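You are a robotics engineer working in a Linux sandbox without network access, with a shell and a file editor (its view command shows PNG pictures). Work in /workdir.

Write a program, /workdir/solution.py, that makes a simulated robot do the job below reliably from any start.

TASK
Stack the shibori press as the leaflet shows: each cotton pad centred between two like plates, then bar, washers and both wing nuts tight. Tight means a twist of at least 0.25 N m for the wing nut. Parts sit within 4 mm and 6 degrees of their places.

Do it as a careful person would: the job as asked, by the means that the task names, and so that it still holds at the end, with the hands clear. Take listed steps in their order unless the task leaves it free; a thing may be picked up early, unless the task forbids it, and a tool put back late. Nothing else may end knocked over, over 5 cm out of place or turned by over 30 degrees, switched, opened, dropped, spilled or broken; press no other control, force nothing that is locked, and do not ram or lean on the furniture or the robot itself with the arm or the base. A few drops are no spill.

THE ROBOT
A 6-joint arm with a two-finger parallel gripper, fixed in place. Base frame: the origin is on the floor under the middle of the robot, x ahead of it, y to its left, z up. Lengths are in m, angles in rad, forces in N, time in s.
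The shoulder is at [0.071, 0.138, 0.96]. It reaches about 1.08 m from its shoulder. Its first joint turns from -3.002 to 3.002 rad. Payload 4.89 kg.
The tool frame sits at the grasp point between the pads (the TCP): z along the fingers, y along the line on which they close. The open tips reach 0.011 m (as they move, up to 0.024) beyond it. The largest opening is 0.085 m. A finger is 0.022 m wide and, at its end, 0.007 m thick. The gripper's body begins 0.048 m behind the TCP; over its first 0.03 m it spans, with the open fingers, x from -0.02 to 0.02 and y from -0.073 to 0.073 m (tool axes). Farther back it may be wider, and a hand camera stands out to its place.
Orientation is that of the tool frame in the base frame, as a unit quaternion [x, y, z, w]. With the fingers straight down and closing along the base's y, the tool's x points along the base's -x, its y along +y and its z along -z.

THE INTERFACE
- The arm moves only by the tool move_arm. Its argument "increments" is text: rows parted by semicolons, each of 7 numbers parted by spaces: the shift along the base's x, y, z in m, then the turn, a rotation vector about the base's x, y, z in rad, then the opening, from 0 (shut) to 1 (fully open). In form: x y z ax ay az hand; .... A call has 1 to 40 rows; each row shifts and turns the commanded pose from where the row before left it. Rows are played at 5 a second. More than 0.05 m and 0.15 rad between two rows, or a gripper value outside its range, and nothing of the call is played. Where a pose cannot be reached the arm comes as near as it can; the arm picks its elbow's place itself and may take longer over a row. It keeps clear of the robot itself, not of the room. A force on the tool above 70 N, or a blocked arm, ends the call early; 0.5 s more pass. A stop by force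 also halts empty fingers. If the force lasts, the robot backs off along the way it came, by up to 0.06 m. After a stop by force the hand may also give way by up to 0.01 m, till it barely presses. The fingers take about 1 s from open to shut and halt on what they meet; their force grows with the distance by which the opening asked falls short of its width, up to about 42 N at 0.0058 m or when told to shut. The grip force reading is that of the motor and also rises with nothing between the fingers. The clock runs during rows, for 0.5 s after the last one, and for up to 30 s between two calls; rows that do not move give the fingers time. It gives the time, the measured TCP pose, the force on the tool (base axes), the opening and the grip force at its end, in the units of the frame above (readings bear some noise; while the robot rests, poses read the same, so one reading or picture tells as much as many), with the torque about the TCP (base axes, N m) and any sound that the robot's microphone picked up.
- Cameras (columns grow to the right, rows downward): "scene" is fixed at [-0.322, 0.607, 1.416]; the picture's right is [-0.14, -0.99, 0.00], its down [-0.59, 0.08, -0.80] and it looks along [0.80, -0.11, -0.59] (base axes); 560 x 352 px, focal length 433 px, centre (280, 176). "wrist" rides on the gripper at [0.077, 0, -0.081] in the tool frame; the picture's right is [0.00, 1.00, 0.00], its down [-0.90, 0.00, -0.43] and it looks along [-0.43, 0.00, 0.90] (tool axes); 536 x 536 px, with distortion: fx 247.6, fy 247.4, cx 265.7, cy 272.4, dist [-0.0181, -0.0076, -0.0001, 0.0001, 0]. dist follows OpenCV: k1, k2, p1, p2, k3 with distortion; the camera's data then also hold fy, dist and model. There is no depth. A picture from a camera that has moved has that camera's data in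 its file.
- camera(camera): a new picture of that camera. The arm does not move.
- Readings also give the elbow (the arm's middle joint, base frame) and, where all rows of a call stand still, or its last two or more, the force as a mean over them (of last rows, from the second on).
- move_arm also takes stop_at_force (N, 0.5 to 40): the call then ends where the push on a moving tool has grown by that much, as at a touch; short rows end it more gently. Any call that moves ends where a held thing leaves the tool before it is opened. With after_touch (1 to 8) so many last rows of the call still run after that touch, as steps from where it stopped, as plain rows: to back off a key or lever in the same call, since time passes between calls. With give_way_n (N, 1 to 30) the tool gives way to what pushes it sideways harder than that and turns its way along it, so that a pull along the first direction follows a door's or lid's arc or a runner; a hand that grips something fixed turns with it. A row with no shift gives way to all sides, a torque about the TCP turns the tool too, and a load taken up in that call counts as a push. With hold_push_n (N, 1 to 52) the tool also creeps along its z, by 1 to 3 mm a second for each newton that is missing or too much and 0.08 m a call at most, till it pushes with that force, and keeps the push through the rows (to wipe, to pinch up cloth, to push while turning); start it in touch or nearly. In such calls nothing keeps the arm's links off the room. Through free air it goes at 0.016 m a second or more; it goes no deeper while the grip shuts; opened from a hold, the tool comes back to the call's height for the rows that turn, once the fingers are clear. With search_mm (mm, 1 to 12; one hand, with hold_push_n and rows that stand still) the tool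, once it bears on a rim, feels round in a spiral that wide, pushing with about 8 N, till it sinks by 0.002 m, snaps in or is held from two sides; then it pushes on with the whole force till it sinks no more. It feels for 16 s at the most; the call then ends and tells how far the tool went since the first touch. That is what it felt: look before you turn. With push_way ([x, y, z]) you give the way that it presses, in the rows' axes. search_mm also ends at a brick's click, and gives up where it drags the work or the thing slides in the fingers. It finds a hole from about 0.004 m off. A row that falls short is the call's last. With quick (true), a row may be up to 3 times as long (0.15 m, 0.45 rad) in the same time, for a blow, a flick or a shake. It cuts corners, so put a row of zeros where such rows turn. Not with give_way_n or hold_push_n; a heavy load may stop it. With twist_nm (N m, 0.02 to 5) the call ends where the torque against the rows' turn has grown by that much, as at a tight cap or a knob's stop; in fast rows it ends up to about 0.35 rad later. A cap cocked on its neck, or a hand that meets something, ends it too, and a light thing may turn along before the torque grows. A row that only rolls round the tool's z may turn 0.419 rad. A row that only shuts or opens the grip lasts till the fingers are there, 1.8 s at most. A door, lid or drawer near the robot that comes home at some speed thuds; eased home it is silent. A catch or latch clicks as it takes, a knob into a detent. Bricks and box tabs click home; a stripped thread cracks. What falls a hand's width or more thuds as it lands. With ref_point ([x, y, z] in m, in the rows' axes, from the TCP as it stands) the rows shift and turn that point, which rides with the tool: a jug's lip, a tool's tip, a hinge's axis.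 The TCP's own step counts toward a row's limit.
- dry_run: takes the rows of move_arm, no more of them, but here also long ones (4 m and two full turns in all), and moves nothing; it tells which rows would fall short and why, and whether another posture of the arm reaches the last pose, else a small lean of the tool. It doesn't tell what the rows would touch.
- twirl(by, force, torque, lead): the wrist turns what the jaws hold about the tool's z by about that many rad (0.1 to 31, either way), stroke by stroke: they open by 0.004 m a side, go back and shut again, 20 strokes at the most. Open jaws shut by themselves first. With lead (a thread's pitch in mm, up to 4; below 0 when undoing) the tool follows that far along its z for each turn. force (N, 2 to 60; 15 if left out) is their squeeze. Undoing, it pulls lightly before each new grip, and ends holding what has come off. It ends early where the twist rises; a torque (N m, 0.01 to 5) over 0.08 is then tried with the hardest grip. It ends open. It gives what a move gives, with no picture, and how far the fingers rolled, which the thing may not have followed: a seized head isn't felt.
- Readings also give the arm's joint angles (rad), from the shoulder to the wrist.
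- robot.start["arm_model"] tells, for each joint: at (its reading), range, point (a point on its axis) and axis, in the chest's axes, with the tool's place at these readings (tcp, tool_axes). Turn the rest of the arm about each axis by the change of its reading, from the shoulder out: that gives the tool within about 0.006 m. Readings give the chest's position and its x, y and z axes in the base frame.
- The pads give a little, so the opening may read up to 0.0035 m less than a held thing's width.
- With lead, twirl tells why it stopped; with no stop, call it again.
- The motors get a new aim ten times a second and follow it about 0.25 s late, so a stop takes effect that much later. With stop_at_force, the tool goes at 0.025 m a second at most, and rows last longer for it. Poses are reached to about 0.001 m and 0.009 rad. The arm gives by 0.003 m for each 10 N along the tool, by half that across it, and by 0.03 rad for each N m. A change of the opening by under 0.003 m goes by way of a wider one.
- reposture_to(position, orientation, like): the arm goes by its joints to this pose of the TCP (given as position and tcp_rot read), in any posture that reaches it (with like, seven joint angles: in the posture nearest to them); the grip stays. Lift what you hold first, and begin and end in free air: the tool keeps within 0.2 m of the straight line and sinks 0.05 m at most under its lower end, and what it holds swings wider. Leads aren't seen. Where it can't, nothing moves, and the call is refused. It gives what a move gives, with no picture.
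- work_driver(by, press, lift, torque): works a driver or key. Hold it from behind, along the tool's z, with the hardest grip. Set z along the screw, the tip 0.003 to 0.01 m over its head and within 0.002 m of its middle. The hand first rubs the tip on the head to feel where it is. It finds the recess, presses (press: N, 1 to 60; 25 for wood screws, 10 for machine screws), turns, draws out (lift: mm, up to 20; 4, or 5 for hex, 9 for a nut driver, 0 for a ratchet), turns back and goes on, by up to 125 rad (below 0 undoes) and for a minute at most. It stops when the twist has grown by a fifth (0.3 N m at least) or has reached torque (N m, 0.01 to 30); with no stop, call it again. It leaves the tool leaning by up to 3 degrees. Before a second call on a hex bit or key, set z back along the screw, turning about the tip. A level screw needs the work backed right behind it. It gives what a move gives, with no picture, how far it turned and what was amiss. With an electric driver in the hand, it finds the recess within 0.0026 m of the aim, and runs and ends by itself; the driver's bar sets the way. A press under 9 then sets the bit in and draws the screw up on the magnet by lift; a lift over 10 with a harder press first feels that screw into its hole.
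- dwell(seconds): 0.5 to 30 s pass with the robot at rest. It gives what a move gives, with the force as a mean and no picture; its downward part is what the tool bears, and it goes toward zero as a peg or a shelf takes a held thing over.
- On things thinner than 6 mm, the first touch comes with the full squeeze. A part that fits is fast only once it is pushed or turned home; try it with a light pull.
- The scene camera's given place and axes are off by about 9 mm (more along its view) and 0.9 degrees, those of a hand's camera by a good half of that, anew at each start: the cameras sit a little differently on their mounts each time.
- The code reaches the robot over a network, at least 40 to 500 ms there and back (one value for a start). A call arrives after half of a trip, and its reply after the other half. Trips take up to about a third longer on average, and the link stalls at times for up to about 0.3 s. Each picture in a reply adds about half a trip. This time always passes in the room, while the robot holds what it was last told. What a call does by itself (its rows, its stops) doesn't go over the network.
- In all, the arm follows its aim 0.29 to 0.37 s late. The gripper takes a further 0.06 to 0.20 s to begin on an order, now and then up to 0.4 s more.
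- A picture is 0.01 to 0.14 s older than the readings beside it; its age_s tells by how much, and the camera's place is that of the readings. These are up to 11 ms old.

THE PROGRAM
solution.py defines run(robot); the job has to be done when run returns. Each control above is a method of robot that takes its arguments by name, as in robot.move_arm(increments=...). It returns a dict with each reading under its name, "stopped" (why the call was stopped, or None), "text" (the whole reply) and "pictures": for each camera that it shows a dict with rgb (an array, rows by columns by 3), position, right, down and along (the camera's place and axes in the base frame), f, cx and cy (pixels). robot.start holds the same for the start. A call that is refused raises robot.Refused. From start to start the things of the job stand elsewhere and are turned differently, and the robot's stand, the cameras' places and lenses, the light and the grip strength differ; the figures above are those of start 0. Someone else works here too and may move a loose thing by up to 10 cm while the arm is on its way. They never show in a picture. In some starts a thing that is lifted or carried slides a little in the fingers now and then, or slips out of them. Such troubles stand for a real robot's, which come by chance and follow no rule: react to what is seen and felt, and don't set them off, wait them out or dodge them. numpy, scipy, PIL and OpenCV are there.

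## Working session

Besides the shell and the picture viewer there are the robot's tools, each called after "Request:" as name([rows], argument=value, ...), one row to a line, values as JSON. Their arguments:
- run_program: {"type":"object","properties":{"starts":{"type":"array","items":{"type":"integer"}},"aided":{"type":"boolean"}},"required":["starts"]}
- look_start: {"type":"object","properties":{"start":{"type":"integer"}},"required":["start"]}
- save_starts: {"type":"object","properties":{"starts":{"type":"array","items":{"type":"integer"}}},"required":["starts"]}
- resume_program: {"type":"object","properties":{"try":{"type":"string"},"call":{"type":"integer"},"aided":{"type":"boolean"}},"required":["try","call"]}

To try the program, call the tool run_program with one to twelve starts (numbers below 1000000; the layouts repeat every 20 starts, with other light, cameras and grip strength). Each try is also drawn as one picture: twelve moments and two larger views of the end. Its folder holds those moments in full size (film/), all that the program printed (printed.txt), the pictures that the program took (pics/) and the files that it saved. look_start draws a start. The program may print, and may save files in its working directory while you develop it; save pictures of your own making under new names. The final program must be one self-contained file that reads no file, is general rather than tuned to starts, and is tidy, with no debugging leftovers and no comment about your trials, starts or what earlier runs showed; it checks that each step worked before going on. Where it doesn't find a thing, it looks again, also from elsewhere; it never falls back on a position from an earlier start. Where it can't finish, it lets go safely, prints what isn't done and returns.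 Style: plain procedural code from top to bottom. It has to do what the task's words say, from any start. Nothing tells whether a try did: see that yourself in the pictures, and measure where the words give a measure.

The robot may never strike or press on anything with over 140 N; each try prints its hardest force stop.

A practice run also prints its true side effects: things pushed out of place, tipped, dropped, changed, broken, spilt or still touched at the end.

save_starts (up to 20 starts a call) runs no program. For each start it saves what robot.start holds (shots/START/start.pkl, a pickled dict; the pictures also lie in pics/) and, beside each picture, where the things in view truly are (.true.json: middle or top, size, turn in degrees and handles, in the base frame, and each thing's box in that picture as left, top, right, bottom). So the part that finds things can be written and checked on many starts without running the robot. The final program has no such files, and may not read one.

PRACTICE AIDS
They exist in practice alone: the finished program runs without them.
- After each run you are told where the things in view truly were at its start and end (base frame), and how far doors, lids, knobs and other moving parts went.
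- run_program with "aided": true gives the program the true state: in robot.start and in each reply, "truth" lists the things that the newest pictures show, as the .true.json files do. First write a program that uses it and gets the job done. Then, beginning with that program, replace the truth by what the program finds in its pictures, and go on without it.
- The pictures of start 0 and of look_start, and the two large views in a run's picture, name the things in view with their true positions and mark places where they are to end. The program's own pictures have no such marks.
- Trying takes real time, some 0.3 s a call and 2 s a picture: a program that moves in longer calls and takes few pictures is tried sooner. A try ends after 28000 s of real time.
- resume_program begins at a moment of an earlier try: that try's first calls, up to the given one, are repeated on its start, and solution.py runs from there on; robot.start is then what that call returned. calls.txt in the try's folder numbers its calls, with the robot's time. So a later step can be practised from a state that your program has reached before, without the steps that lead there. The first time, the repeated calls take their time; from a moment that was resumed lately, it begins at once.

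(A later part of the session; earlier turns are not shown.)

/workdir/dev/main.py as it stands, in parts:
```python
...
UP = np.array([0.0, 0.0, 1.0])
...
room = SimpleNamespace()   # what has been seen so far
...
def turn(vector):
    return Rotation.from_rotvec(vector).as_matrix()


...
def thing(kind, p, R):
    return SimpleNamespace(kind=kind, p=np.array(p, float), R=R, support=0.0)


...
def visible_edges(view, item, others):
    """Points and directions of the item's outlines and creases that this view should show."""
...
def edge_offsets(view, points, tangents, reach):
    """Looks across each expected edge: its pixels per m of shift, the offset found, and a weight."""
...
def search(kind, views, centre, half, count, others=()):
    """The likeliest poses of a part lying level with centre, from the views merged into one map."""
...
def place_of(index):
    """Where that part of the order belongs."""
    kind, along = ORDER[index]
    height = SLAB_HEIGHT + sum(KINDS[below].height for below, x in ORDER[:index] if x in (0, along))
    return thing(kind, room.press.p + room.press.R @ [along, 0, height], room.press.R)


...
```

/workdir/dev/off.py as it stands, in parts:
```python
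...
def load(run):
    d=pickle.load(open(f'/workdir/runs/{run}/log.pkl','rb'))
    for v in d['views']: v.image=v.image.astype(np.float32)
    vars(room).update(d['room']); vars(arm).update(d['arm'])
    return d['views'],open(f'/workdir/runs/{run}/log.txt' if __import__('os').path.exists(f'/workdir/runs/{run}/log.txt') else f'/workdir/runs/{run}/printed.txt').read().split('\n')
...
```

```bash
cd /workdir && sed -n 940,1400p dev/main.py
```

```text
    return min(options, key=lambda option: option[0])[1:]


def sight(item, shift):
    """Goes just over the item and measures it there, or from higher up if it does not show well; None if it is gone."""
    others = [room.press] + room.stack + room.loose
    heights = {room.level, room.level + REST_HEIGHT, min(resting_heights(), key=lambda z: abs(z - item.p[2]))}
    for attempt in range(3):
        p, R, arm.gap = grip_pose(item, shift)
        above = p - max(0.03, KINDS[item.kind].height + 0.015) * R[:, 2]
        if attempt and apart(above, arm.p) < 0.006 and np.linalg.norm(rotvec(R @ arm.R.T)) < 0.15:
            break
        travel(above, R)
        views = [look()]
        seen = measure(item, views, heights, others)
        if not confirmed(seen, views, others):
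            arm.gap, yaw = FULL_GAP, bearing(item.p)
            views = [view_from(item.p, 0.29, yaw + swing, ahead=ahead) for swing, ahead in ((-0.8, 0.0), (0.8, 0.1))]
            seen = measure(item, views, heights, others)
            return seen if confirmed(seen, views, others) else None
        item = seen
    return item


def lift(item):
    """Raises what has just been gripped, feeling its way until it is free of the press; False if it is stuck."""
    clear = overhead(arm.p, arm.R)[0][2] if apart(item.p, room.press.p) < 0.13 else arm.p[2] + 0.02
    return move((np.r_[arm.p[:2], clear], arm.R), step=0.005, rest=0, stop_at_force=10)


def pick(item, shift):
    """Checks the item, grips it squarely and lifts it; False if it is not there or not held."""
    m, item = KINDS[item.kind], sight(item, shift)
    if not item:
        return False
    p, R, arm.gap = grip_pose(item, shift)
    ready = p - (m.height - m.tips + 0.004) * R[:, 2]
    if apart(ready, arm.p) > 0.02 or np.linalg.norm(rotvec(R @ arm.R.T)) > 0.2:
        travel(ready, R)
    else:
        move((ready, R), step=0.005, stop_at_force=8)
    settle(ready, R, tolerance=0.0008)
    move((p, R), step=0.003, stop_at_force=6)
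    if np.linalg.norm(arm.p - p) > 0.003:
        return False
    settle(p, R, tolerance=0.001)
    fingers(0)
    if not gripping(item.kind):
        return False
    # The fingers bring the part to their middle and square it up.
    inside = arm.R.T @ (item.p - arm.p) * [1, 0, 1]
    twist = yaw_of(DOWN @ arm.R.T @ item.R)
    if item.kind == 'washer':
        twist = 0.0
    else:
        twist += min((wrap(-yaw - twist, np.pi) for yaw in m.yaws), key=abs)
    arm.held = thing(item.kind, inside, DOWN @ turn(twist * UP))
    return lift(item) and gripping(item.kind)


# ---------------------------------------------------------------- parts that lie badly

def flattest(kind, held_R):
    """The hand's lean, of those it can take near the bench, that brings a held part nearest to lying flat."""
    leans = product(np.linspace(-0.95, 0.6, 12), [0]) if kind == 'nut' else product(*[np.linspace(-0.45, 0.45, 7)] * 2)
    return max((hand(0, lean) @ turn([side, 0, 0]) for lean, side in leans), key=lambda R: (R @ held_R)[2, 2])


def spots_on(item):
    """Points along the item's middle at which the hand may take it, each with a cost for being off its centre."""
    m = KINDS[item.kind]
    if m.small:
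        return [(item.p + height * item.R[:, 2], 0) for height in ((0.006, 0.014) if item.kind == 'nut' else (0.0015,))]
    shifts = (0, -0.015, 0.015, -0.03, 0.03, -0.042, 0.042, -0.056, 0.056, -0.07, 0.07)
    return [(item.p + item.R @ [x, 0, m.height / 2], 20 * abs(x)) for x in shifts[:5 if item.kind == 'pad' else None]]


def clearest(options, things, unrest):
    """Of the options (cost, gap, p, R) the cheapest that is clear of the things, or None; unrest varies the choice."""
    chance = np.random.default_rng(unrest)
    costs = [cost + 0.3 * abs(wrist_turn(p, R)) + 0.3 * unrest * chance.random() for cost, _, p, R in options]
    best, least = None, np.inf
    for k in np.argsort(costs):
        _, gap, p, R = options[k]
        if costs[k] < least and abs(wrist_turn(p, R)) < 2.6 - 0.3 * tilt_of(R @ DOWN) and reachable(p, R):
            room_left = clearance(gap, p, R, things)
            cost = costs[k] + 300 * max(0.004 - room_left, 0)
            if room_left > 0 and cost < least:
                best, least = (gap, p, R), cost
    return best


def pinches(item):
    """The grips (cost, gap, p, R) on a part that lies any way up; a nut is best taken so that it can be righted."""
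    points, small = points_of(item), KINDS[item.kind].small
    along = np.cross(item.R[:, 2], UP) if item.kind == 'washer' else item.R[:, 0]
    swings = np.arange(16) * np.pi / 8 if small else (0, np.pi)
    options = []
    for swing, lean in product(swings, (0, -0.3, 0.3, -0.6, 0.6, -0.95)[:6 if small else 3]):
        R = hand(np.arctan2(along[1], along[0]) + swing, lean)
        tilt = tilt_of(flattest(item.kind, R.T @ item.R) @ R.T @ item.R)
        for (spot, cost), aside, rise in product(spots_on(item), (0, -0.007, 0.007)[:3 if small else 1], range(5)):
            line = spot + aside * R[:, 0]
            section = points[np.abs((points - line) @ R[:, 0]) < FINGER]
            height = max(section[:, 2].min(), floor_under(item)) + 0.001 + 0.003 * rise + FINGER * abs(R[2, 0])
            tip = line + R[:, 2] * (height - line[2]) / R[2, 2]
            between = (section - tip) @ R
            between = between[between[:, 2] < 0]
            if len(between) < 6:
                continue
            low, high = between[:, 1].min(), between[:, 1].max()
            touches = [between[np.abs(between[:, 1] - y) < 0.0015].mean(0) for y in (low, high)]
            bite = min(min(-z, FINGER - abs(x)) for x, _, z in touches)
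            skew = np.linalg.norm((touches[1] - touches[0])[::2]) / max(high - low, 0.003)
            if bite > 0.002 and high - low < FULL_GAP - 0.012:
                p = tip + (low + high) / 2 * R[:, 1] - tip_reach(high - low) * R[:, 2]
                cost += 4 * skew + 500 * max(0.005 - bite, 0) + 0.1 * rise + 3 * tilt + 0.5 * abs(lean)
                options.append((cost, min(high - low + 0.016, FULL_GAP), p, R))
    return options


def drag(item, unrest):
    """Presses the shut fingertips on a part that lies too near the press to be gripped, and draws it away."""
    points, options = points_of(item), []
    for (spot, cost), swing, lean in product(spots_on(item), np.arange(8) * np.pi / 4, (0, -0.3, 0.3, -0.6, 0.6)):
        R = hand(yaw_of(room.press.R) + swing, lean)
        top = points[np.linalg.norm((points - spot)[:, :2], axis=1) < 0.03, 2].max()
        p = np.r_[spot[:2], top] - tip_reach(0) * R[:, 2] - FINGER * np.sign(lean) * R[:, 0]
        options.append((cost + abs(lean), 0, p, R))
    choice = clearest(options, surroundings(), unrest)
    if choice:
        arm.gap, p, R = choice
        if travel(p + 0.015 * UP, R) and lower(p[2] - 0.025, 0.002, 4):
            offset = (item.p - room.press.p) @ room.press.R
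            away = unit(room.press.R @ [np.sign(offset[0]) * (abs(offset[0]) > 0.09), np.sign(offset[1]), 0])
            move((arm.p + 0.045 * away, arm.R), step=0.004, stop_at_force=12)
        move((arm.p + 0.02 * UP, arm.R), step=0.005)


def shift_aside(item, unrest):
    """Takes a part that lies badly to a free spot, or at least draws it out to where it can be gripped."""
    choice = clearest(pinches(item), surroundings() + [item], unrest)
    if not choice:
        return drag(item, unrest)
    arm.gap, p, R = choice
    if travel(p - 0.05 * R[:, 2], R):
        move((p - 0.008 * R[:, 2], R), step=0.005, stop_at_force=6)
        settle(p - 0.008 * R[:, 2], R, tolerance=0.0008)
        move((p, R), step=0.003, stop_at_force=6)
    if np.linalg.norm(arm.p - p) < 0.006:
        fingers(0)
        arm.held = thing(item.kind, arm.R.T @ (item.p - arm.p), arm.R.T @ item.R)
        if arm.reading['finger_gap'] > 0.001 and lift(item) and arm.reading['finger_gap'] > 0.001:
            set_aside()


def lies_badly(item):
    """Whether the item is too steep, or too hemmed in, for a square grip."""
    p, R, gap = grip_pose(item, 0.0)
    return tilt_of(item.R) > STEEP or clearance(gap, p + 0.005 * UP, R, surroundings()) < -0.007


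def set_aside():
    """Lays the held part down, as flat as the hand can bring it, where a plate has been taken away."""
    attitude = flattest(arm.held.kind, arm.held.R)
    others = cKDTree(np.vstack([points_of(other) for other in [room.press] + room.loose])[:, :2])
    options = []
    for rests, swing in product(room.rests, np.arange(8) * np.pi / 4):
        R = turn(swing * UP) @ rests.R @ attitude
        points = points_of(arm.held) @ R.T
        p = rests.p - np.r_[points.mean(0)[:2], points[:, 2].min()]
        free = min(others.query((p + points)[:, :2])[0].min(), 0.04)
        free += min(clearance(FULL_GAP, p, R, [room.press, room.leaflet] + room.stack + room.loose), 0.03)
        wrist = abs(wrist_turn(p, R))
        cost = 0.2 * wrist - 100 * free + apart(p, arm.p) - R[:, 2] @ heading(room.yaw + np.pi / 2)
        options.append((cost + 100 * (wrist > 2.3 or not reachable(p + 0.2 * UP, R)), p, R))
    _, p, R = min(options, key=lambda option: option[0])
    travel(p + 0.03 * UP, R)
    if arm.reading['finger_gap'] > 0.001:
        lower(p[2] - 0.03, 0.002, 4)
    fingers(arm.reading['finger_gap'] + 0.025)


# ---------------------------------------------------------------- stacking

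def place_of(index):
    """Where that part of the order belongs."""
    kind, along = ORDER[index]
    height = SLAB_HEIGHT + sum(KINDS[below].height for below, x in ORDER[:index] if x in (0, along))
    return thing(kind, room.press.p + room.press.R @ [along, 0, height], room.press.R)


def tool_for(goal, height):
    """The tool's pose that holds the part over its goal, with its underside at that height."""
    R = goal.R @ arm.held.R.T
    if goal.kind == 'nut':
        R = turn((np.pi / 2 - wrist_turn(goal.p, R)) * UP) @ R
    elif abs(wrist_turn(goal.p, R)) > np.pi / 2:
        R = turn(np.pi * UP) @ R
    return np.array([goal.p[0], goal.p[1], height]) - R @ arm.held.p, R


def measure_held(view):
    """Finds the held part in the view, as it may have slid or tipped in the fingers."""
    expected, view.held = view.held, None
    slid = [swung(thing(expected.kind, expected.p + sag * arm.R[:, 2], expected.R), arm.p + 0.015 * arm.R[:, 2],
                  angle * arm.R[:, 1]) for sag, angle in product((0, 0.005), (-0.3, -0.15, 0, 0.15, 0.3))]
    view.held = item = candidates(expected, view, 0.02, [], slid)[0]
    if item.support < KINDS[item.kind].enough:
        return False
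    arm.held = thing(item.kind, arm.R.T @ (item.p - arm.p), arm.R.T @ item.R)
    return True


def enter_rods(goal, feel):
    """Brings the held part's holes down over the tips of the rods; False if it sits on them."""
    tips = room.level + ROD_HEIGHT
    p, R = tool_for(goal, tips + 0.003)
    move((p, R), step=0.004, stop_at_force=5)
    settle(p, R, 0.0 if KINDS[goal.kind].small else ROD)
    lower(p[2] - 0.009, 0.001, 4)
    if held_part().p[2] > tips - 0.003 and feel and gripping(goal.kind):
        play([], rest=5, hold_push_n=6, search_mm=3)
    return held_part().p[2] < tips - 0.003


def place(index):
    """Carries the held part to the press and sets it down in its place; False if that failed."""
    kind = ORDER[index][0]
    tips = room.level + ROD_HEIGHT
    for attempt in range(4):
        goal = place_of(index)
        travel(*tool_for(goal, tips + 0.02))
        if not gripping(kind):
            return False
        view = look()
        if not measure_held(view):
            continue
        if not press_unmoved(view, room.stack):
            find_press([view], room.stack)
            continue
        if kind == 'pad':
            p, R = tool_for(goal, goal.p[2] + 0.004)
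            move((np.r_[p[:2], arm.p[2]], R))
            move((p, R), step=0.005, stop_at_force=6)
            settle(p, R, 0.03, 0.0007)
        elif not enter_rods(goal, feel=attempt > 0 or KINDS[kind].small):
            continue
        seat = tips - THREAD_START if kind == 'nut' else goal.p[2]
        for _ in range(3):
            if gripping(kind) and held_part().p[2] > seat + 0.002:
                lower(arm.p[2] - (held_part().p[2] - seat) - 0.003, 0.003, 5)
        if not gripping(kind) or held_part().p[2] < seat + 0.004:
            return gripping(kind)
    return False


def inspect(goal):
    """Looks from several sides for a part at or near its goal on the press; returns it as it lies, or None."""
    below = [item for item in room.stack if item is not goal]
    arm.gap = FULL_GAP
    for swing in (0.0, 1.0, -0.6):
        wrist = wrap(yaw_of(room.press.R) - bearing(goal.p), np.pi)
        R = hand(bearing(goal.p) + wrist - swing * np.sign(wrist))
        travel(np.r_[goal.p[:2], room.level + CARRY_HEIGHT] - 0.02 * R[:, 0], R)
        view = look()
        if swing == 0 and not press_unmoved(view, below + [goal]):
            find_press([view], below + [goal])
            continue
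        others = [room.press] + below
        for item in candidates(goal, view, 0.03, others):
            if item.p[2] > goal.p[2] - 0.005 and confirmed(item, [view], others):
                return item
    return None


# ---------------------------------------------------------------- the wing nuts

def twist():
    """The twist that the nut still returns when the hand has come to rest."""
    play([], rest=10)
    return arm.reading['moment'][2]


def yielding():
    """A shift that takes off some of the sideways force on the hand."""
    return 0.35 * COMPLIANCE * np.array(arm.reading['contact_force']) * [1, 1, 0]


def roll(angle, shift, **options):
    count = int(np.ceil(abs(angle) / 0.3))
    return play([np.r_[shift, 0, 0, angle] / count] * count, **options)


def regrip():
    """Lets go of the nut, goes back by half a turn and takes hold of it again."""
    shift = yielding()
    fingers(KINDS['nut'].width + 0.012)
    roll(np.pi, shift, rest=1)
    fingers(0)


def advance(nut, angle, **options):
    """Turns the gripped nut on by up to that angle; False if it is not in the fingers or the turn was cut short."""
    if wrist_turn(arm.p, arm.R) < -1.2:
        regrip()
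    if arm.reading['finger_gap'] < HUB - 0.004:
        return False
    before = wrist_turn(arm.p, arm.R)
    angle = min(angle, before + np.pi / 2)
    whole = roll(-angle, yielding() - angle * LEAD * UP, **options)
    turned = before - wrist_turn(arm.p, arm.R)
    nut.p, nut.R = nut.p - turned * LEAD * UP, turn(-turned * UP) @ nut.R
    return whole


def run_down(nut, seat):
    """Turns the gripped nut briskly until it is at its seat or begins to bear."""
    for _ in range(30):
        free = (nut.p[2] - seat) / LEAD
        if free < 0.3 or not advance(nut, free, twist_nm=SNUG):
            return


def tighten(nut, limit):
    """Turns the gripped nut gently, by a turn at most; True once it returns that twist."""
    for _ in range(80):
        if arm.reading['moment'][2] > limit and twist() > limit:
            return True
        if not advance(nut, 0.08):
            break
    return False


def grip_nut(index):
    """Checks a nut that sits on its rod and takes hold of its hub, with the wings along the pads."""
    nut = room.stack[index]
    seen = inspect(nut)
    if not seen or not arrived(seen, place_of(index)):
        return False
    nut.p, nut.R = np.r_[place_of(index).p[:2], nut.p[2]], turn(yaw_of(seen.R) * UP)
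    middle = bearing(nut.p) + 0.5
    R = hand(middle + wrap(yaw_of(nut.R) - middle, np.pi))
    p = nut.p + (0.0035 + tip_reach(HUB)) * UP
    arm.gap = KINDS['nut'].width + 0.012
    if not travel(p + 0.022 * UP, R):
        return False
    move((p, R), step=0.003, stop_at_force=6)
    settle(p, R, tolerance=0.0006)
    fingers(0)
    return abs(arm.reading['finger_gap'] - HUB) < 0.004


def tighten_both():
    """Tightens the nuts in turn and in stages, so that the bar stays level, until each is tight after the other."""
    tight = 0
    for visit in range(16):
        index = len(ORDER) - 2 + visit % 2
        nut, limit = room.stack[index], STAGES[min(visit // 2, len(STAGES) - 1)]
        held = grip_nut(index)
        if held:
            run_down(nut, place_of(index).p[2])
        tight = tight + 1 if held and tighten(nut, limit) and limit == STAGES[-1] else 0
        let_go()
        if tight == 3:
            return
    raise RuntimeError('the wing nuts could not be tightened')


# ---------------------------------------------------------------- the job

def fetch(item, index):
    """Picks the item up and puts it on the press; returns where it should be now, or None if it did not get there."""
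    # Low on the rods, a pad is held off its middle so that the camera stays clear of them.
    if not pick(item, 0.02 if index == 1 else 0.0):
        return None
    if not place(index):
        if gripping(item.kind):
            set_aside()
        return None
    goal = place_of(index)
    if item.kind == 'nut':
        nut = thing('nut', np.r_[goal.p[:2], room.level + ROD_HEIGHT - THREAD_START], held_part().R)
        run_down(nut, goal.p[2])
        return nut
    return goal


def arrived(item, goal):
    """Whether the item is where it belongs. A nut only has to be on its rod."""
    if item.kind == 'nut':
        return apart(item.p, goal.p) < 0.003 and item.p[2] < room.level + ROD_HEIGHT - 0.008
    return in_place(item, goal)


def pad_on_top():
    return len(room.stack) > 0 and room.stack[-1].kind == 'pad'


def pad_shifted():
    """Whether the uppermost pad, which no rods hold, has been knocked out of its place."""
    pad = inspect(room.stack[-1])
    return not pad or not in_place(pad, place_of(len(room.stack) - 1))


def stack_next():
    """Gets the next part into its place, finding it anew whenever it has moved or slipped."""
    index = len(room.stack)
    kind, tried = ORDER[index][0], []
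    for attempt in range(12):
        if missing(kind):
            find_again(kind, attempt)
        item = next((item for item in room.loose if item.kind == kind), None)
        if not item or missing(kind) and attempt < 3:
            continue
        room.loose = [other for other in room.loose if other is not item]
        if not arrived(item, place_of(index)):
            failures = sum(apart(item.p, spot) < 0.005 for spot in tried)
            tried.append(item.p)
            goal = None
            if lies_badly(item) or failures > 1 and not KINDS[kind].small:
                shift_aside(item, min(attempt, 5))
            elif pad_on_top() and apart(item.p, room.press.p) < 0.1:
                if pick(item, 0.0):
                    set_aside()
            elif attempt and pad_on_top() and pad_shifted():
                room.loose.append(item)
                room.stack.pop()
                return
            else:
                goal = fetch(item, index)
            let_go()
            item = inspect(goal) if goal else None
        if item and arrived(item, place_of(index)):
            room.stack.append(item)
            return
        examine(kind, arm.p, [item] if item else [], attempt)
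    raise RuntimeError('the %s could not be put in its place' % KINDS[kind].name)


def run(robot):
    vars(arm).update(robot=robot, gap=FULL_GAP, held=None)
    vars(room).update(mount=np.zeros(6), grey=None, press=None, level=None, stack=[], loose=[])
    note(robot.start)
    measure_arm(robot.start)
    arm.eye = arm.R.T @ (np.array(robot.start['pictures']['wrist']['position']) - arm.p)
    try:
        find_bench()
        views = calibrate()
        find_press(views, [])
        take_stock(views)
        for _ in range(len(ORDER) + 8):
            if still_to_do():
                stack_next()
        if still_to_do():
            raise RuntimeError('a pad keeps shifting')
        tighten_both()
        print('The press is stacked and both wing nuts are tight.')
    except (RuntimeError, robot.Refused) as trouble:
        left = [KINDS[kind].name for kind in still_to_do()]
        print('Not done: %s. Still to do: %s.' % (trouble, ', '.join(left + ['tightening the wing nuts'])))
```

```bash
cd /workdir && sed -n 1400,1410p dev/main.py; ls; ls dev; cat dev/ed.py dev/off.py dev/tail.py dev/lg.sh dev/resume.py dev/drop.py dev/t17.py dev/build.sh dev/dropbuild.sh
```

```text
        print('Not done: %s. Still to do: %s.' % (trouble, ', '.join(left + ['tightening the wing nuts'])))
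    if room.level is not None:
        let_go()
        move((arm.p + 0.08 * UP, arm.R))
dev
pics
runs
shots
solution.py
start0
a.png
all.txt
b.png
b1.py
b2.py
build.sh
col.py
core.py
drop.py
dropbuild.sh
e1.py
ed.py
exp.py
lg.sh
lib0.py
m0.png
m1.png
main.py
main_v1.py
main_v2.py
main_v3.py
mont.py
motion.py
mounts.pkl
off.py
resume.py
sc.py
t1.py
t10.py
t11.py
t12.py
t13.py
t14.py
t15.py
t16.py
t17.py
t18.py
t2.py
t3.py
t4.py
t5.py
t6.py
t7.py
t8.py
t9.py
tail.py
tl.py
util.py
vis0.py
s=open('/workdir/dev/main.py').read()
def rep(a,b,n=1):
    global s
    assert s.count(a)>=1,a
    assert n==0 or s.count(a)==n,(a,s.count(a))
    s=s.replace(a,b)
def between(a,b,new):
    global s
    i=s.index(a); j=s.index(b,i); s=s[:i]+new+s[j:]
def save():
    open('/workdir/dev/main.py','w').write(s)
    for k,l in enumerate(s.split('\n')):
        if len(l)>120: print('long',k+1,l[:60])
import sys,pickle,re,numpy as np,cv2
sys.path.insert(0,'/workdir/dev')
import main as M
from main import *
np.set_printoptions(suppress=True,linewidth=220,precision=1)
def load(run):
    d=pickle.load(open(f'/workdir/runs/{run}/log.pkl','rb'))
    for v in d['views']: v.image=v.image.astype(np.float32)
    vars(room).update(d['room']); vars(arm).update(d['arm'])
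    return d['views'],open(f'/workdir/runs/{run}/log.txt' if __import__('os').path.exists(f'/workdir/runs/{run}/log.txt') else f'/workdir/runs/{run}/printed.txt').read().split('\n')
def T(it):
    if it is None: return 'None'
    return '%s(%.1f %.1f %.1f y%.1f t%.1f s%.2f)' % (it.kind, *(it.p * 1e3), np.degrees(yaw_of(it.R)), np.degrees(tilt_of(it.R)), it.support)
def draw(view,items=(),others=(),z=2,box=None,at=None):
    im=cv2.resize(np.clip(view.image,0,255).astype(np.uint8),None,fx=z,fy=z,interpolation=cv2.INTER_CUBIC)
    allu=[]
    for it in items:
        P,Tn=visible_edges(view,it,others)
        if len(P)==0: continue
        G,o,w=edge_offsets(view,P,Tn,2)
        for u,oo,ww in zip(pixels(view,P),o,w):
            u=(u+0.5)*z-0.5; allu.append(u)
            cv2.circle(im,(int(u[0]*16),int(u[1]*16)),14,(0,255,255) if ww>0.3 and abs(oo)<0.7 else (255,0,255),-1,cv2.LINE_AA,4)
    if at is not None: allu=[(pixels(view,np.array(at))+0.5)*z]
    if box and allu:
        c=(np.min(allu,0)+np.max(allu,0))/2
        im=cv2.getRectSubPix(im,box,tuple(float(x) for x in np.round(c)+0.5))
    elif box: im=np.zeros((box[1],box[0],3),np.uint8)
    return im[::-1,::-1]
def sheet(ims,cols,name='/workdir/dev/a.png'):
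    ims=list(ims)
    while len(ims)%cols: ims.append(np.zeros_like(ims[0]))
    cv2.imwrite(name,np.vstack([np.hstack(ims[i:i+cols]) for i in range(0,len(ims),cols)])[...,::-1])


# ---- development logging
import pickle as _pk, time as _tm
np.set_printoptions(suppress=True, linewidth=220, precision=1)
_views = []
_lines = []
def _t(it):
    if it is None: return 'None'
    return '%s(%.1f %.1f %.1f y%.1f t%.1f s%.2f)' % (it.kind, *(it.p * 1e3), np.degrees(yaw_of(it.R)), np.degrees(tilt_of(it.R)), it.support)
def _log(*a):
    _lines.append(' '.join(['%6.1f' % arm.reading['clock'], *map(str, a)]))
def _hook(name, after):
    f = globals()[name]
    def g(*a, **k):
        r = f(*a, **k); after(r, *a, **k); return r
    globals()[name] = g
def _state():
    r = arm.reading
    return 'p%s F%s M%s gap%.1f %s' % (arm.p * 1e3, np.array(r['contact_force']), r['moment'], r['finger_gap'] * 1e3, (r['stopped'] or '')[:60])
def _held():
    h = arm.held
    return 'none' if not h else '%s rot%s' % (h.p * 1e3, np.degrees(rotvec(DOWN @ h.R)))
def _look(r, *a, **k):
    c = SimpleNamespace(**vars(r)); c.image = np.clip(np.round(r.image), 0, 255).astype(np.uint8)
    _views.append(c); _log('   pic', len(_views) - 1)
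_hook('look', _look)
_hook('find_bench', lambda r: _log('bench', room.centre * 1e3, np.degrees(room.yaw)))
_hook('calibrate', lambda r: _log('mount', room.mount * 1e3, 'bench', room.centre * 1e3))
_hook('find_press', lambda r, v, o: _log('PRESS', _t(room.press)))
_hook('take_stock', lambda r, v: _log('STOCK', *map(_t, room.loose)))
_hook('confirmed', lambda r, it, v, o=(): _log('   conf', _t(it), r) if len(v) <= 4 and room.press else None)
_hook('pick', lambda r, it, s: _log('pick' if r else 'PICK FAILED', _t(it), _state(), _held()))
_hook('measure_held', lambda r, v: _log('  held' if r else '  HELD NOT SEEN', _held(), 's%.2f' % v.held.support))
_hook('press_unmoved', lambda r, v, o: None if r else _log('  PRESS MOVED'))
_hook('settle', lambda r, p, R, *a, **k: _log('   settle', (p - arm.p) * 1e3, np.degrees(rotvec(R @ arm.R.T)), _state()))
_hook('lower', lambda r, *a: _log('   lower', r, _state()))
_hook('enter_rods', lambda r, *a, **k: _log('  entered' if r else '  NOT ENTERED', _state()))
_hook('place', lambda r, i: _log('place' if r else 'PLACE FAILED', i, _state(), 'z-goal %.1f' % ((held_part().p[2] - place_of(i).p[2]) * 1e3)))
_hook('inspect', lambda r, g: _log('inspect', len(room.stack), _t(r), None if r is None else (room.press.R.T @ (r.p - g.p) * 1e3, bool(in_place(r, g)))))
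_hook('twist', lambda r: _log('   twist %.3f wrist %.2f' % (r, wrist_turn(arm.p, arm.R))))
_hook('roll', lambda r, a, *b, **k: _log('   roll %.2f w%.2f' % (a, wrist_turn(arm.p, arm.R)), _state()) if a < 0 else None)
_hook('run_down', lambda r, n, *a: _log('run_down', _t(n), _state()))
_hook('tighten', lambda r, n, *a: _log('tighten', r, _t(n), _state()))
_hook('find_again', lambda r, k, n: _log('AGAIN', k, n, *map(_t, room.loose)))
_hook('lumps', lambda r, k, v, c, h, cell: _log('  lumps', k, [(len(p), p.mean(0) * 1e3) for p in r]))
_hook('identify', lambda r, k, v, s, h: _log('  EXAMINE', k, s * 1e3, len(_views) - 4, _t(r), [_t(x) for x in h]))
_hook('clearest', lambda r, o, t, u: _log('  clearest', len(o), r and (round(r[0] * 1e3), r[1] * 1e3, r[2][:, 2] * 100)))
_hook('pad_shifted', lambda r: _log('pad_shifted', r))
for _n in ('grip_nut', 'set_aside', 'regrip', 'shift_aside', 'drag'):
    _hook(_n, lambda r, *a, _n=_n: _log(_n, r, _state()))
_hook('play', lambda r, *a, **k: _log('   STOP', arm.reading['stopped'][:100]) if not r and not k else None)
_hook('note', lambda r, reading: _log('   SOUND', reading.get('sound')) if reading.get('sound') else None)
_run = run
def run(robot):
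    try:
        _run(robot)
    finally:
        open('log.txt', 'w').write('\n'.join(_lines) + '\n')
        _pk.dump(dict(views=_views, room=vars(room), arm={k: v for k, v in vars(arm).items() if k != 'robot'}), open('log.pkl', 'wb'))
        print([l[:22] for l in _lines if 'DROPPED' in l])
        print('end', arm.reading['clock'], [l[:24] for l in _lines if 'FAILED' in l or 'NOT ' in l or 'MOVED' in l][:8])
# usage: lg.sh RUN T0 T1 [extra grep -v]
awk -v a=$2 -v b=$3 '$1>=a && $1<=b' /workdir/runs/$1/log.txt | grep -v "settle\|   roll\|${4:-zzzz}" | sed -E 's/ M\[[^]]*\]//; s/  +/ /g; s/stopped in row/ST/' | cut -c1-${5:-170}
"""usage: resume.py RUN BODYFILE [extra files] -> solution.py that restores the state saved by RUN and runs body()"""
import sys,pickle,base64,re
run,body=sys.argv[1:3]
d=pickle.load(open(f'/workdir/runs/{run}/log.pkl','rb'))
stock=[l for l in open(f'/workdir/runs/{run}/log.txt') if 'STOCK' in l][0]
items=[(k,float(a)/1e3,float(b)/1e3,float(c)/1e3,float(y)) for k,a,b,c,y in re.findall(r'(\w+)\((\S+) (\S+) (\S+) y(\S+)',stock)]
blob=base64.b64encode(pickle.dumps(dict(room=d['room'],arm=d['arm'],stock=items))).decode()
src=open('/workdir/dev/main.py').read()
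src+='''

import pickle as _p0, base64 as _b0
_STATE=_p0.loads(_b0.b64decode(%r))
def _rewind(n):
    stock=[thing(k,[a,b,c],turn(np.radians(y)*UP)) for k,a,b,c,y in _STATE['stock']]
    room.rests=[thing('rests',[*i.p[:2],room.level],i.R) for i in stock if i.kind in PLATES]; room.leaflet=thing('leaflet',room.centre,turn(room.yaw*UP))
    room.stack=room.stack[:n]
    stock.sort(key=lambda i: apart(i.p,room.press.p))
    for k,_ in ORDER[:n]: stock.pop([i.kind for i in stock].index(k))
    room.loose=stock
'''%blob+open(body).read()+'''
def run(robot):
    vars(room).update(_STATE['room']); vars(arm).update(_STATE['arm']); arm.robot=robot; arm.held=None
    note(robot.start); arm.gap=arm.reading['finger_gap']
    try: body()
    except RuntimeError as e: print(e); _log('ERROR',e)
'''
for f in sys.argv[3:]: src+=open(f).read()
src+=open('/workdir/dev/tail.py').read()
open('/workdir/solution.py','w').write(src)


# ---- practice only: let parts fall on the way
_drops = dict(_DROPS)
_rng = None
_RANDOM = globals().get('_RANDOM', 0)
_P = np.array([1, 1, 1, 1, 1, 1, 1, 1, 1, 1.5, 1.5, 1.5, 1.5, 1.5])
_place0 = place
def place(index):
    global _rng
    if _rng is None:
        _rng = np.random.default_rng(_SEED + int(abs(room.press.p[0]) * 1e6) % 1000)
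        for k in _rng.choice(14, _RANDOM, replace=False, p=_P / _P.sum()): _drops[k] = 1
    if _drops.get(index, 0) > 0:
        _drops[index] -= 1
        p, R = tool_for(place_of(index), room.level + ROD_HEIGHT + 0.02)
        f = _rng.uniform(*_SPAN)
        a, b = overhead(arm.p, arm.R), overhead(p, R)
        q = a[0] + max(f, 0) * (b[0] - a[0])
        w = wrist_turn(*a) + max(f, 0) * (wrist_turn(*b) - wrist_turn(*a))
        real = play
        def cut(steps, rest=0, **k):
            rows = [[*st, 0.0] for st in steps]
            for r in rows[-1:]: r[6] = min(1, (arm.reading['finger_gap'] + 0.008) / FULL_GAP)
            rows = rows[-39:] + [[0] * 6 + [rows[-1][6]]]
            note(arm.robot.move_arm(increments='; '.join(' '.join('%.6f' % v for v in r) for r in rows)))
            return False
        move(a)
        globals()['play'] = cut
        try: move((q, turn((bearing(q) + w - yaw_of(a[1] @ DOWN)) * UP) @ a[1]))
        finally: globals()['play'] = real
        fingers(0)
        _log('DROPPED', index, 'f%.2f' % f, arm.p * 1e3)
        return False
    return _place0(index)
from off import *
import glob
ims=[]
for run in ('020_start32','020_start34','020_start35','020_start36','020_start37','020_start39'):
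    V,L=load(run); k=None; n=0; press=None
    full=room.stack
    for l in L:
        m=re.search(r'PRESS base\((\S+) (\S+) (\S+) y(\S+)',l)
        if m: a=[float(x) for x in m.groups()]; room.press=thing('base',np.array(a[:3])/1e3,turn(np.radians(a[3])*UP))
        m=re.search(r'pic (\d+)',l)
        if m: k=int(m.group(1))
        m=re.search(r'inspect (\d+) .*True',l)
        if m: n=int(m.group(1))+1
        if 'PRESS MOVED' in l:
            st=[place_of(i) for i in range(n)]
            v=V[k]; p=thing('base',room.press.p,room.press.R); fit([p],[v],FLAT,st,reaches=(5,3,2,2))
            print(run,l,k,n,T(room.press),T(p),len(visible_edges(v,p,st)[0]),len(KINDS['base'].points))
            ims.append(draw(v,[room.press],st,z=1.5,box=(400,560),at=room.press.p))
sheet(ims[:8],4)
cd /workdir; cat dev/main.py dev/tail.py > solution.py; python3 -c "import solution"
cd /workdir && (cat dev/main.py; echo; echo "$1"; cat dev/drop.py dev/tail.py) > solution.py && python3 -c "import solution"
```

```bash
cd /workdir/dev && python3 t17.py
```

```text
020_start32  731.9   PRESS MOVED 47 9 base(579.2 412.7 748.7 y-42.6 t0.0 s0.00) base(580.7 412.1 748.7 y-42.7 t0.0 s0.77) 48 1392
020_start34  383.5   PRESS MOVED 31 4 base(522.4 362.1 748.6 y-133.1 t0.0 s0.00) base(523.4 360.8 748.6 y-134.8 t0.0 s0.69) 133 1392
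020_start34  468.3   PRESS MOVED 44 5 base(522.1 362.0 748.6 y-132.8 t0.0 s0.00) base(524.1 362.3 748.6 y-133.2 t0.0 s0.77) 112 1392
020_start35 1075.7   PRESS MOVED 78 9 base(656.3 505.2 749.2 y-46.9 t0.0 s0.00) base(658.0 505.2 749.2 y-47.2 t0.0 s0.56) 90 1392
020_start36  668.6   PRESS MOVED 46 7 base(367.9 464.4 749.0 y-45.3 t0.0 s0.00) base(369.5 464.8 749.0 y-44.1 t0.0 s0.55) 117 1392
020_start36 1036.2   PRESS MOVED 82 9 base(367.8 464.2 749.0 y-45.3 t0.0 s0.00) base(367.7 462.9 749.0 y-45.5 t0.0 s0.74) 49 1392
020_start37  352.1   PRESS MOVED 26 4 base(505.7 491.2 748.4 y-116.9 t0.0 s0.00) base(503.2 491.5 748.4 y-114.7 t0.0 s0.62) 131 1392
020_start39  798.6   PRESS MOVED 51 9 base(543.7 496.8 748.5 y-44.3 t0.0 s0.00) base(545.7 496.7 748.5 y-44.4 t0.0 s0.56) 92 1392
```

View /workdir/dev/a.png

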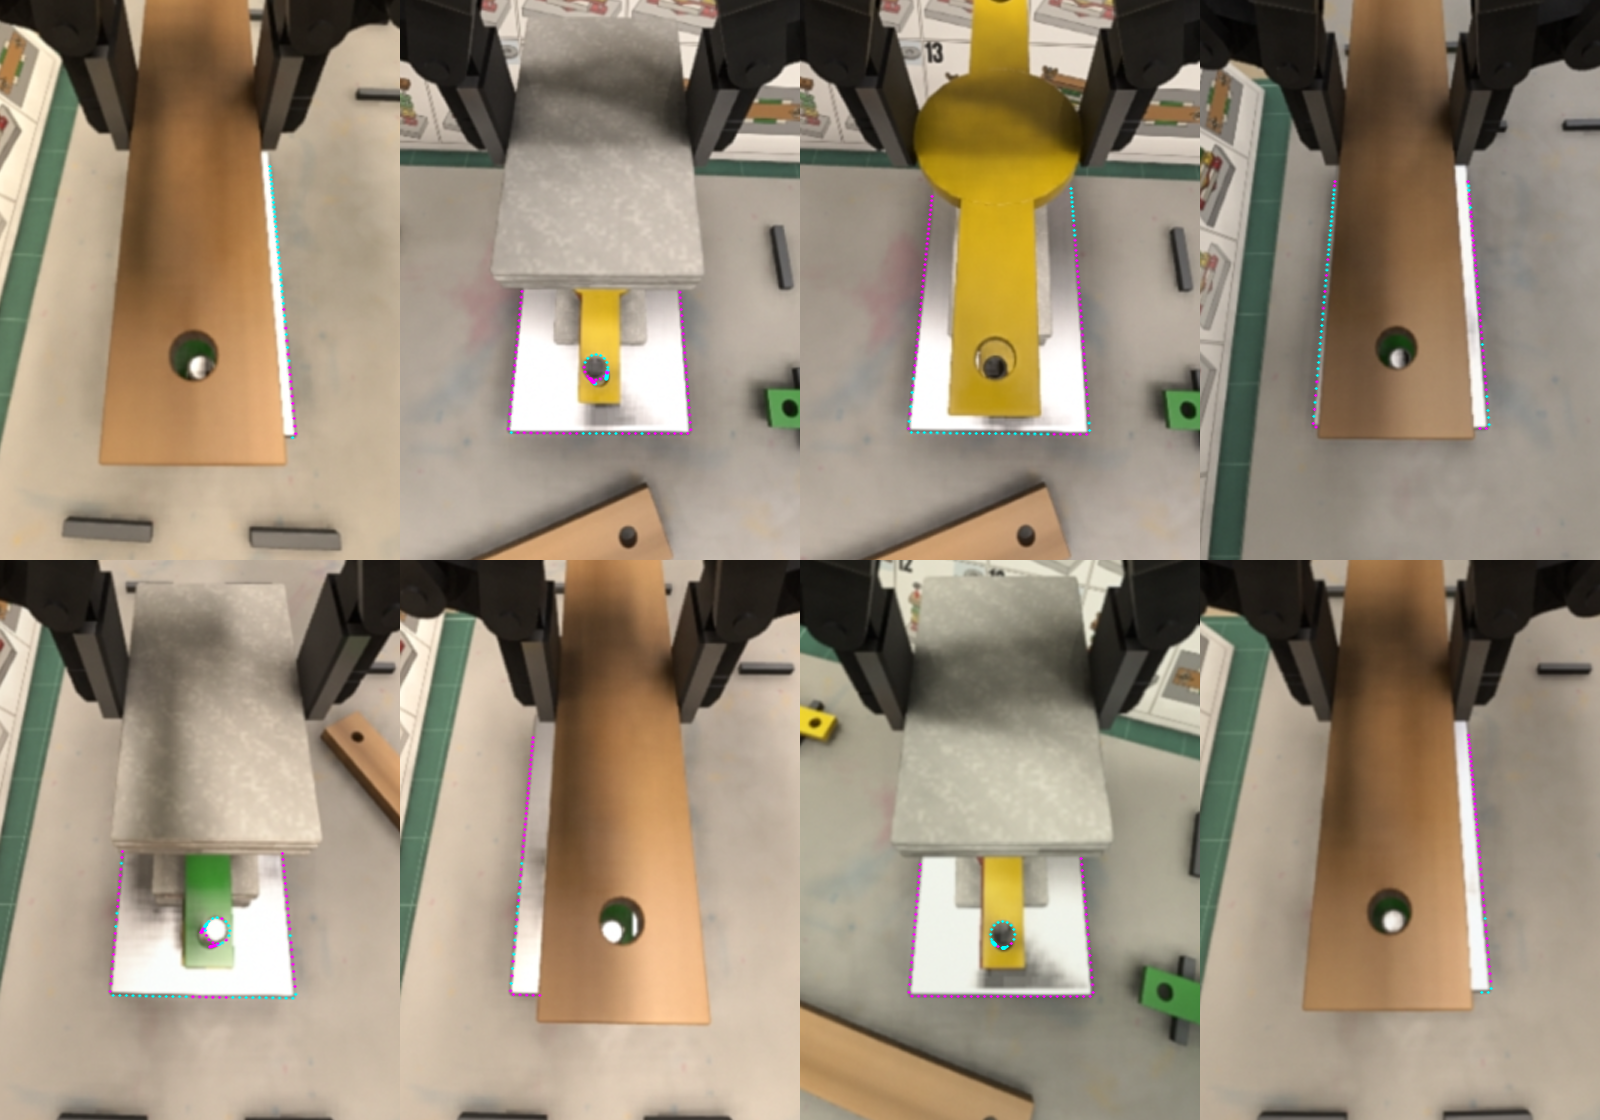

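```bash
cd /workdir/dev && ls ../runs | tr '\n' ' '; cat > t19.py <<'E'
from off import *
import glob,os
def shares(view,press,riders):
    points,tangents=visible_edges(view,press,riders)
    keep=np.abs(tangents[:,2])<0.5
    local=(points-press.p)@press.R
    keep&=local[:,2]<0.03
    points,tangents=points[keep],tangents[keep]
    if len(points)<1: return [(0,1,1),(0,1,1)]
    slope,offset,weight=edge_offsets(view,points,tangents,5)
    near=np.abs(offset)<0.002*np.linalg.norm(slope[:,:2],axis=1)
    long=np.abs(tangents@press.R[:,0])>0.7
    return [(g.sum(),(weight*near)[g].mean() if g.sum() else 1,(weight*~near)[g].mean() if g.sum() else 0) for g in (long,~long)]
rows=[]
rng=np.random.default_rng(0)
for d in sorted(glob.glob('../runs/020_start*')+glob.glob('../runs/014_start*')):
    run=os.path.basename(d)
    if not os.path.exists(d+'/log.pkl'): continue
    V,L=load(run); k=None; n=0; first=None; used=set()
    for l in L:
        m=re.search(r'PRESS base\((\S+) (\S+) (\S+) y(\S+)',l)
        if m: a=[float(x) for x in m.groups()]; room.press=thing('base',np.array(a[:3])/1e3,turn(np.radians(a[3])*UP))
        m=re.search(r'pic (\d+)',l)
        if m: k=int(m.group(1))
        hit=re.search(r'  held ',l) or re.search(r'inspect (\d+) .*True',l)
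        m=re.search(r'inspect (\d+) .*True',l)
        if m: n=min(int(m.group(1))+1,14)
        if hit and k not in used:
            used.add(k)
            st=[place_of(i) for i in range(n)]
            r=[]
            a=rng.uniform(0,6.28)
            for dx,dy,da in ((0,0,0),(0.004,0,0),(0,0.004,0),(0,0,0.06),(0.03*np.cos(a),0.03*np.sin(a),0.1)):
                p=thing('base',room.press.p+room.press.R@[dx,dy,0],turn(da*UP)@room.press.R)
                r.append(shares(V[k],p,st))
            rows.append((run,k,n,np.array(r,float)))
pickle.dump(rows,open('t19.pkl','wb'))
E
time python3 t19.py; cat > t19b.py <<'E'
import pickle,numpy as np
np.set_printoptions(suppress=True,linewidth=200,precision=2)
rows=pickle.load(open('t19.pkl','rb')); A=np.array([r[3] for r in rows]); print(A.shape)
for j,name in enumerate(('true','along4','across4','turn3.4','far')):
    for g in (0,1):
        ok=A[:,j,g,0]>=10
        print(name,'long' if g==0 else 'short',ok.sum(),'near',np.percentile(A[ok,j,g,1],[0,1,5,25,50,75,95,100]),'far',np.percentile(A[ok,j,g,2],[0,5,25,50,75,95,99,100]))
for th in (0.1,0.15,0.2,0.25):
  for r in (0.5,1,2):
    bad=((A[...,0]>=10)&((A[...,1]<th)|(A[...,2]>r*A[...,1]))).any(2)
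    print(th,r,bad.mean(0))
E
python3 t19b.py
```

```text
002_start1 003_start3 004_start3 005_start3 006_start3 007_start3 008_start3 009_start3 010_start3 011_start0 011_start1 011_start10 011_start12 011_start13 011_start14 011_start19 011_start2 011_start5 011_start7 012_start0 012_start1 012_start14 012_start3 013_start14 014_start20 014_start21 014_start22 014_start23 014_start24 014_start25 014_start26 014_start27 014_start28 014_start29 014_start30 014_start31 015_start28 016_start28 017_start28 018_start28 019_start28 020_start32 020_start33 020_start34 020_start35 020_start36 020_start37 020_start38 020_start39 021_start35 022_start35 (620, 5, 2, 3)
true long 620 near [0.54 0.66 0.82 0.92 0.95 0.97 0.98 0.99] far [0.   0.   0.   0.   0.01 0.07 0.27 0.36]
true short 603 near [0.6  0.71 0.84 0.92 0.96 0.98 0.99 0.99] far [0.   0.   0.   0.   0.   0.06 0.18 0.34]
along4 long 620 near [0.53 0.66 0.8  0.9  0.94 0.96 0.98 0.99] far [0.   0.   0.   0.   0.01 0.07 0.27 0.36]
along4 short 603 near [0.   0.   0.   0.   0.   0.04 0.23 0.78] far [0.06 0.49 0.83 0.9  0.96 0.98 0.99 0.99]
across4 long 620 near [0.   0.   0.   0.   0.02 0.06 0.13 0.94] far [0.   0.66 0.79 0.86 0.91 0.95 0.98 0.99]
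across4 short 603 near [0.59 0.67 0.79 0.87 0.91 0.95 0.96 0.99] far [0.   0.   0.   0.   0.   0.07 0.18 0.34]
turn3.4 long 620 near [0.07 0.18 0.24 0.31 0.33 0.37 0.45 0.53] far [0.35 0.42 0.49 0.53 0.56 0.6  0.66 0.74]
turn3.4 short 603 near [0.   0.07 0.29 0.45 0.53 0.59 0.66 0.81] far [0.07 0.22 0.31 0.35 0.4  0.51 0.71 0.81]
far long 620 near [0.   0.01 0.02 0.04 0.08 0.16 0.29 0.64] far [0.01 0.02 0.07 0.13 0.28 0.42 0.5  0.67]
far short 599 near [0.   0.   0.01 0.02 0.04 0.11 0.27 0.54] far [0.   0.01 0.02 0.06 0.17 0.33 0.41 0.7 ]
0.1 0.5 [0.01 0.96 1.   1.   1.  ]
0.1 1 [0.   0.94 1.   0.95 0.99]
0.1 2 [0.   0.93 0.99 0.15 0.93]
0.15 0.5 [0.01 0.96 1.   1.   1.  ]
0.15 1 [0.   0.94 1.   0.95 1.  ]
0.15 2 [0.   0.93 0.99 0.15 0.97]
0.2 0.5 [0.01 0.96 1.   1.   1.  ]
0.2 1 [0.   0.94 1.   0.95 1.  ]
0.2 2 [0.   0.93 0.99 0.15 0.98]
0.25 0.5 [0.01 0.96 1.   1.   1.  ]
0.25 1 [0.   0.95 1.   0.95 1.  ]
0.25 2 [0.   0.93 0.99 0.15 0.99]
real	0m30.985s
user	0m25.206s
sys	0m3.678s
```

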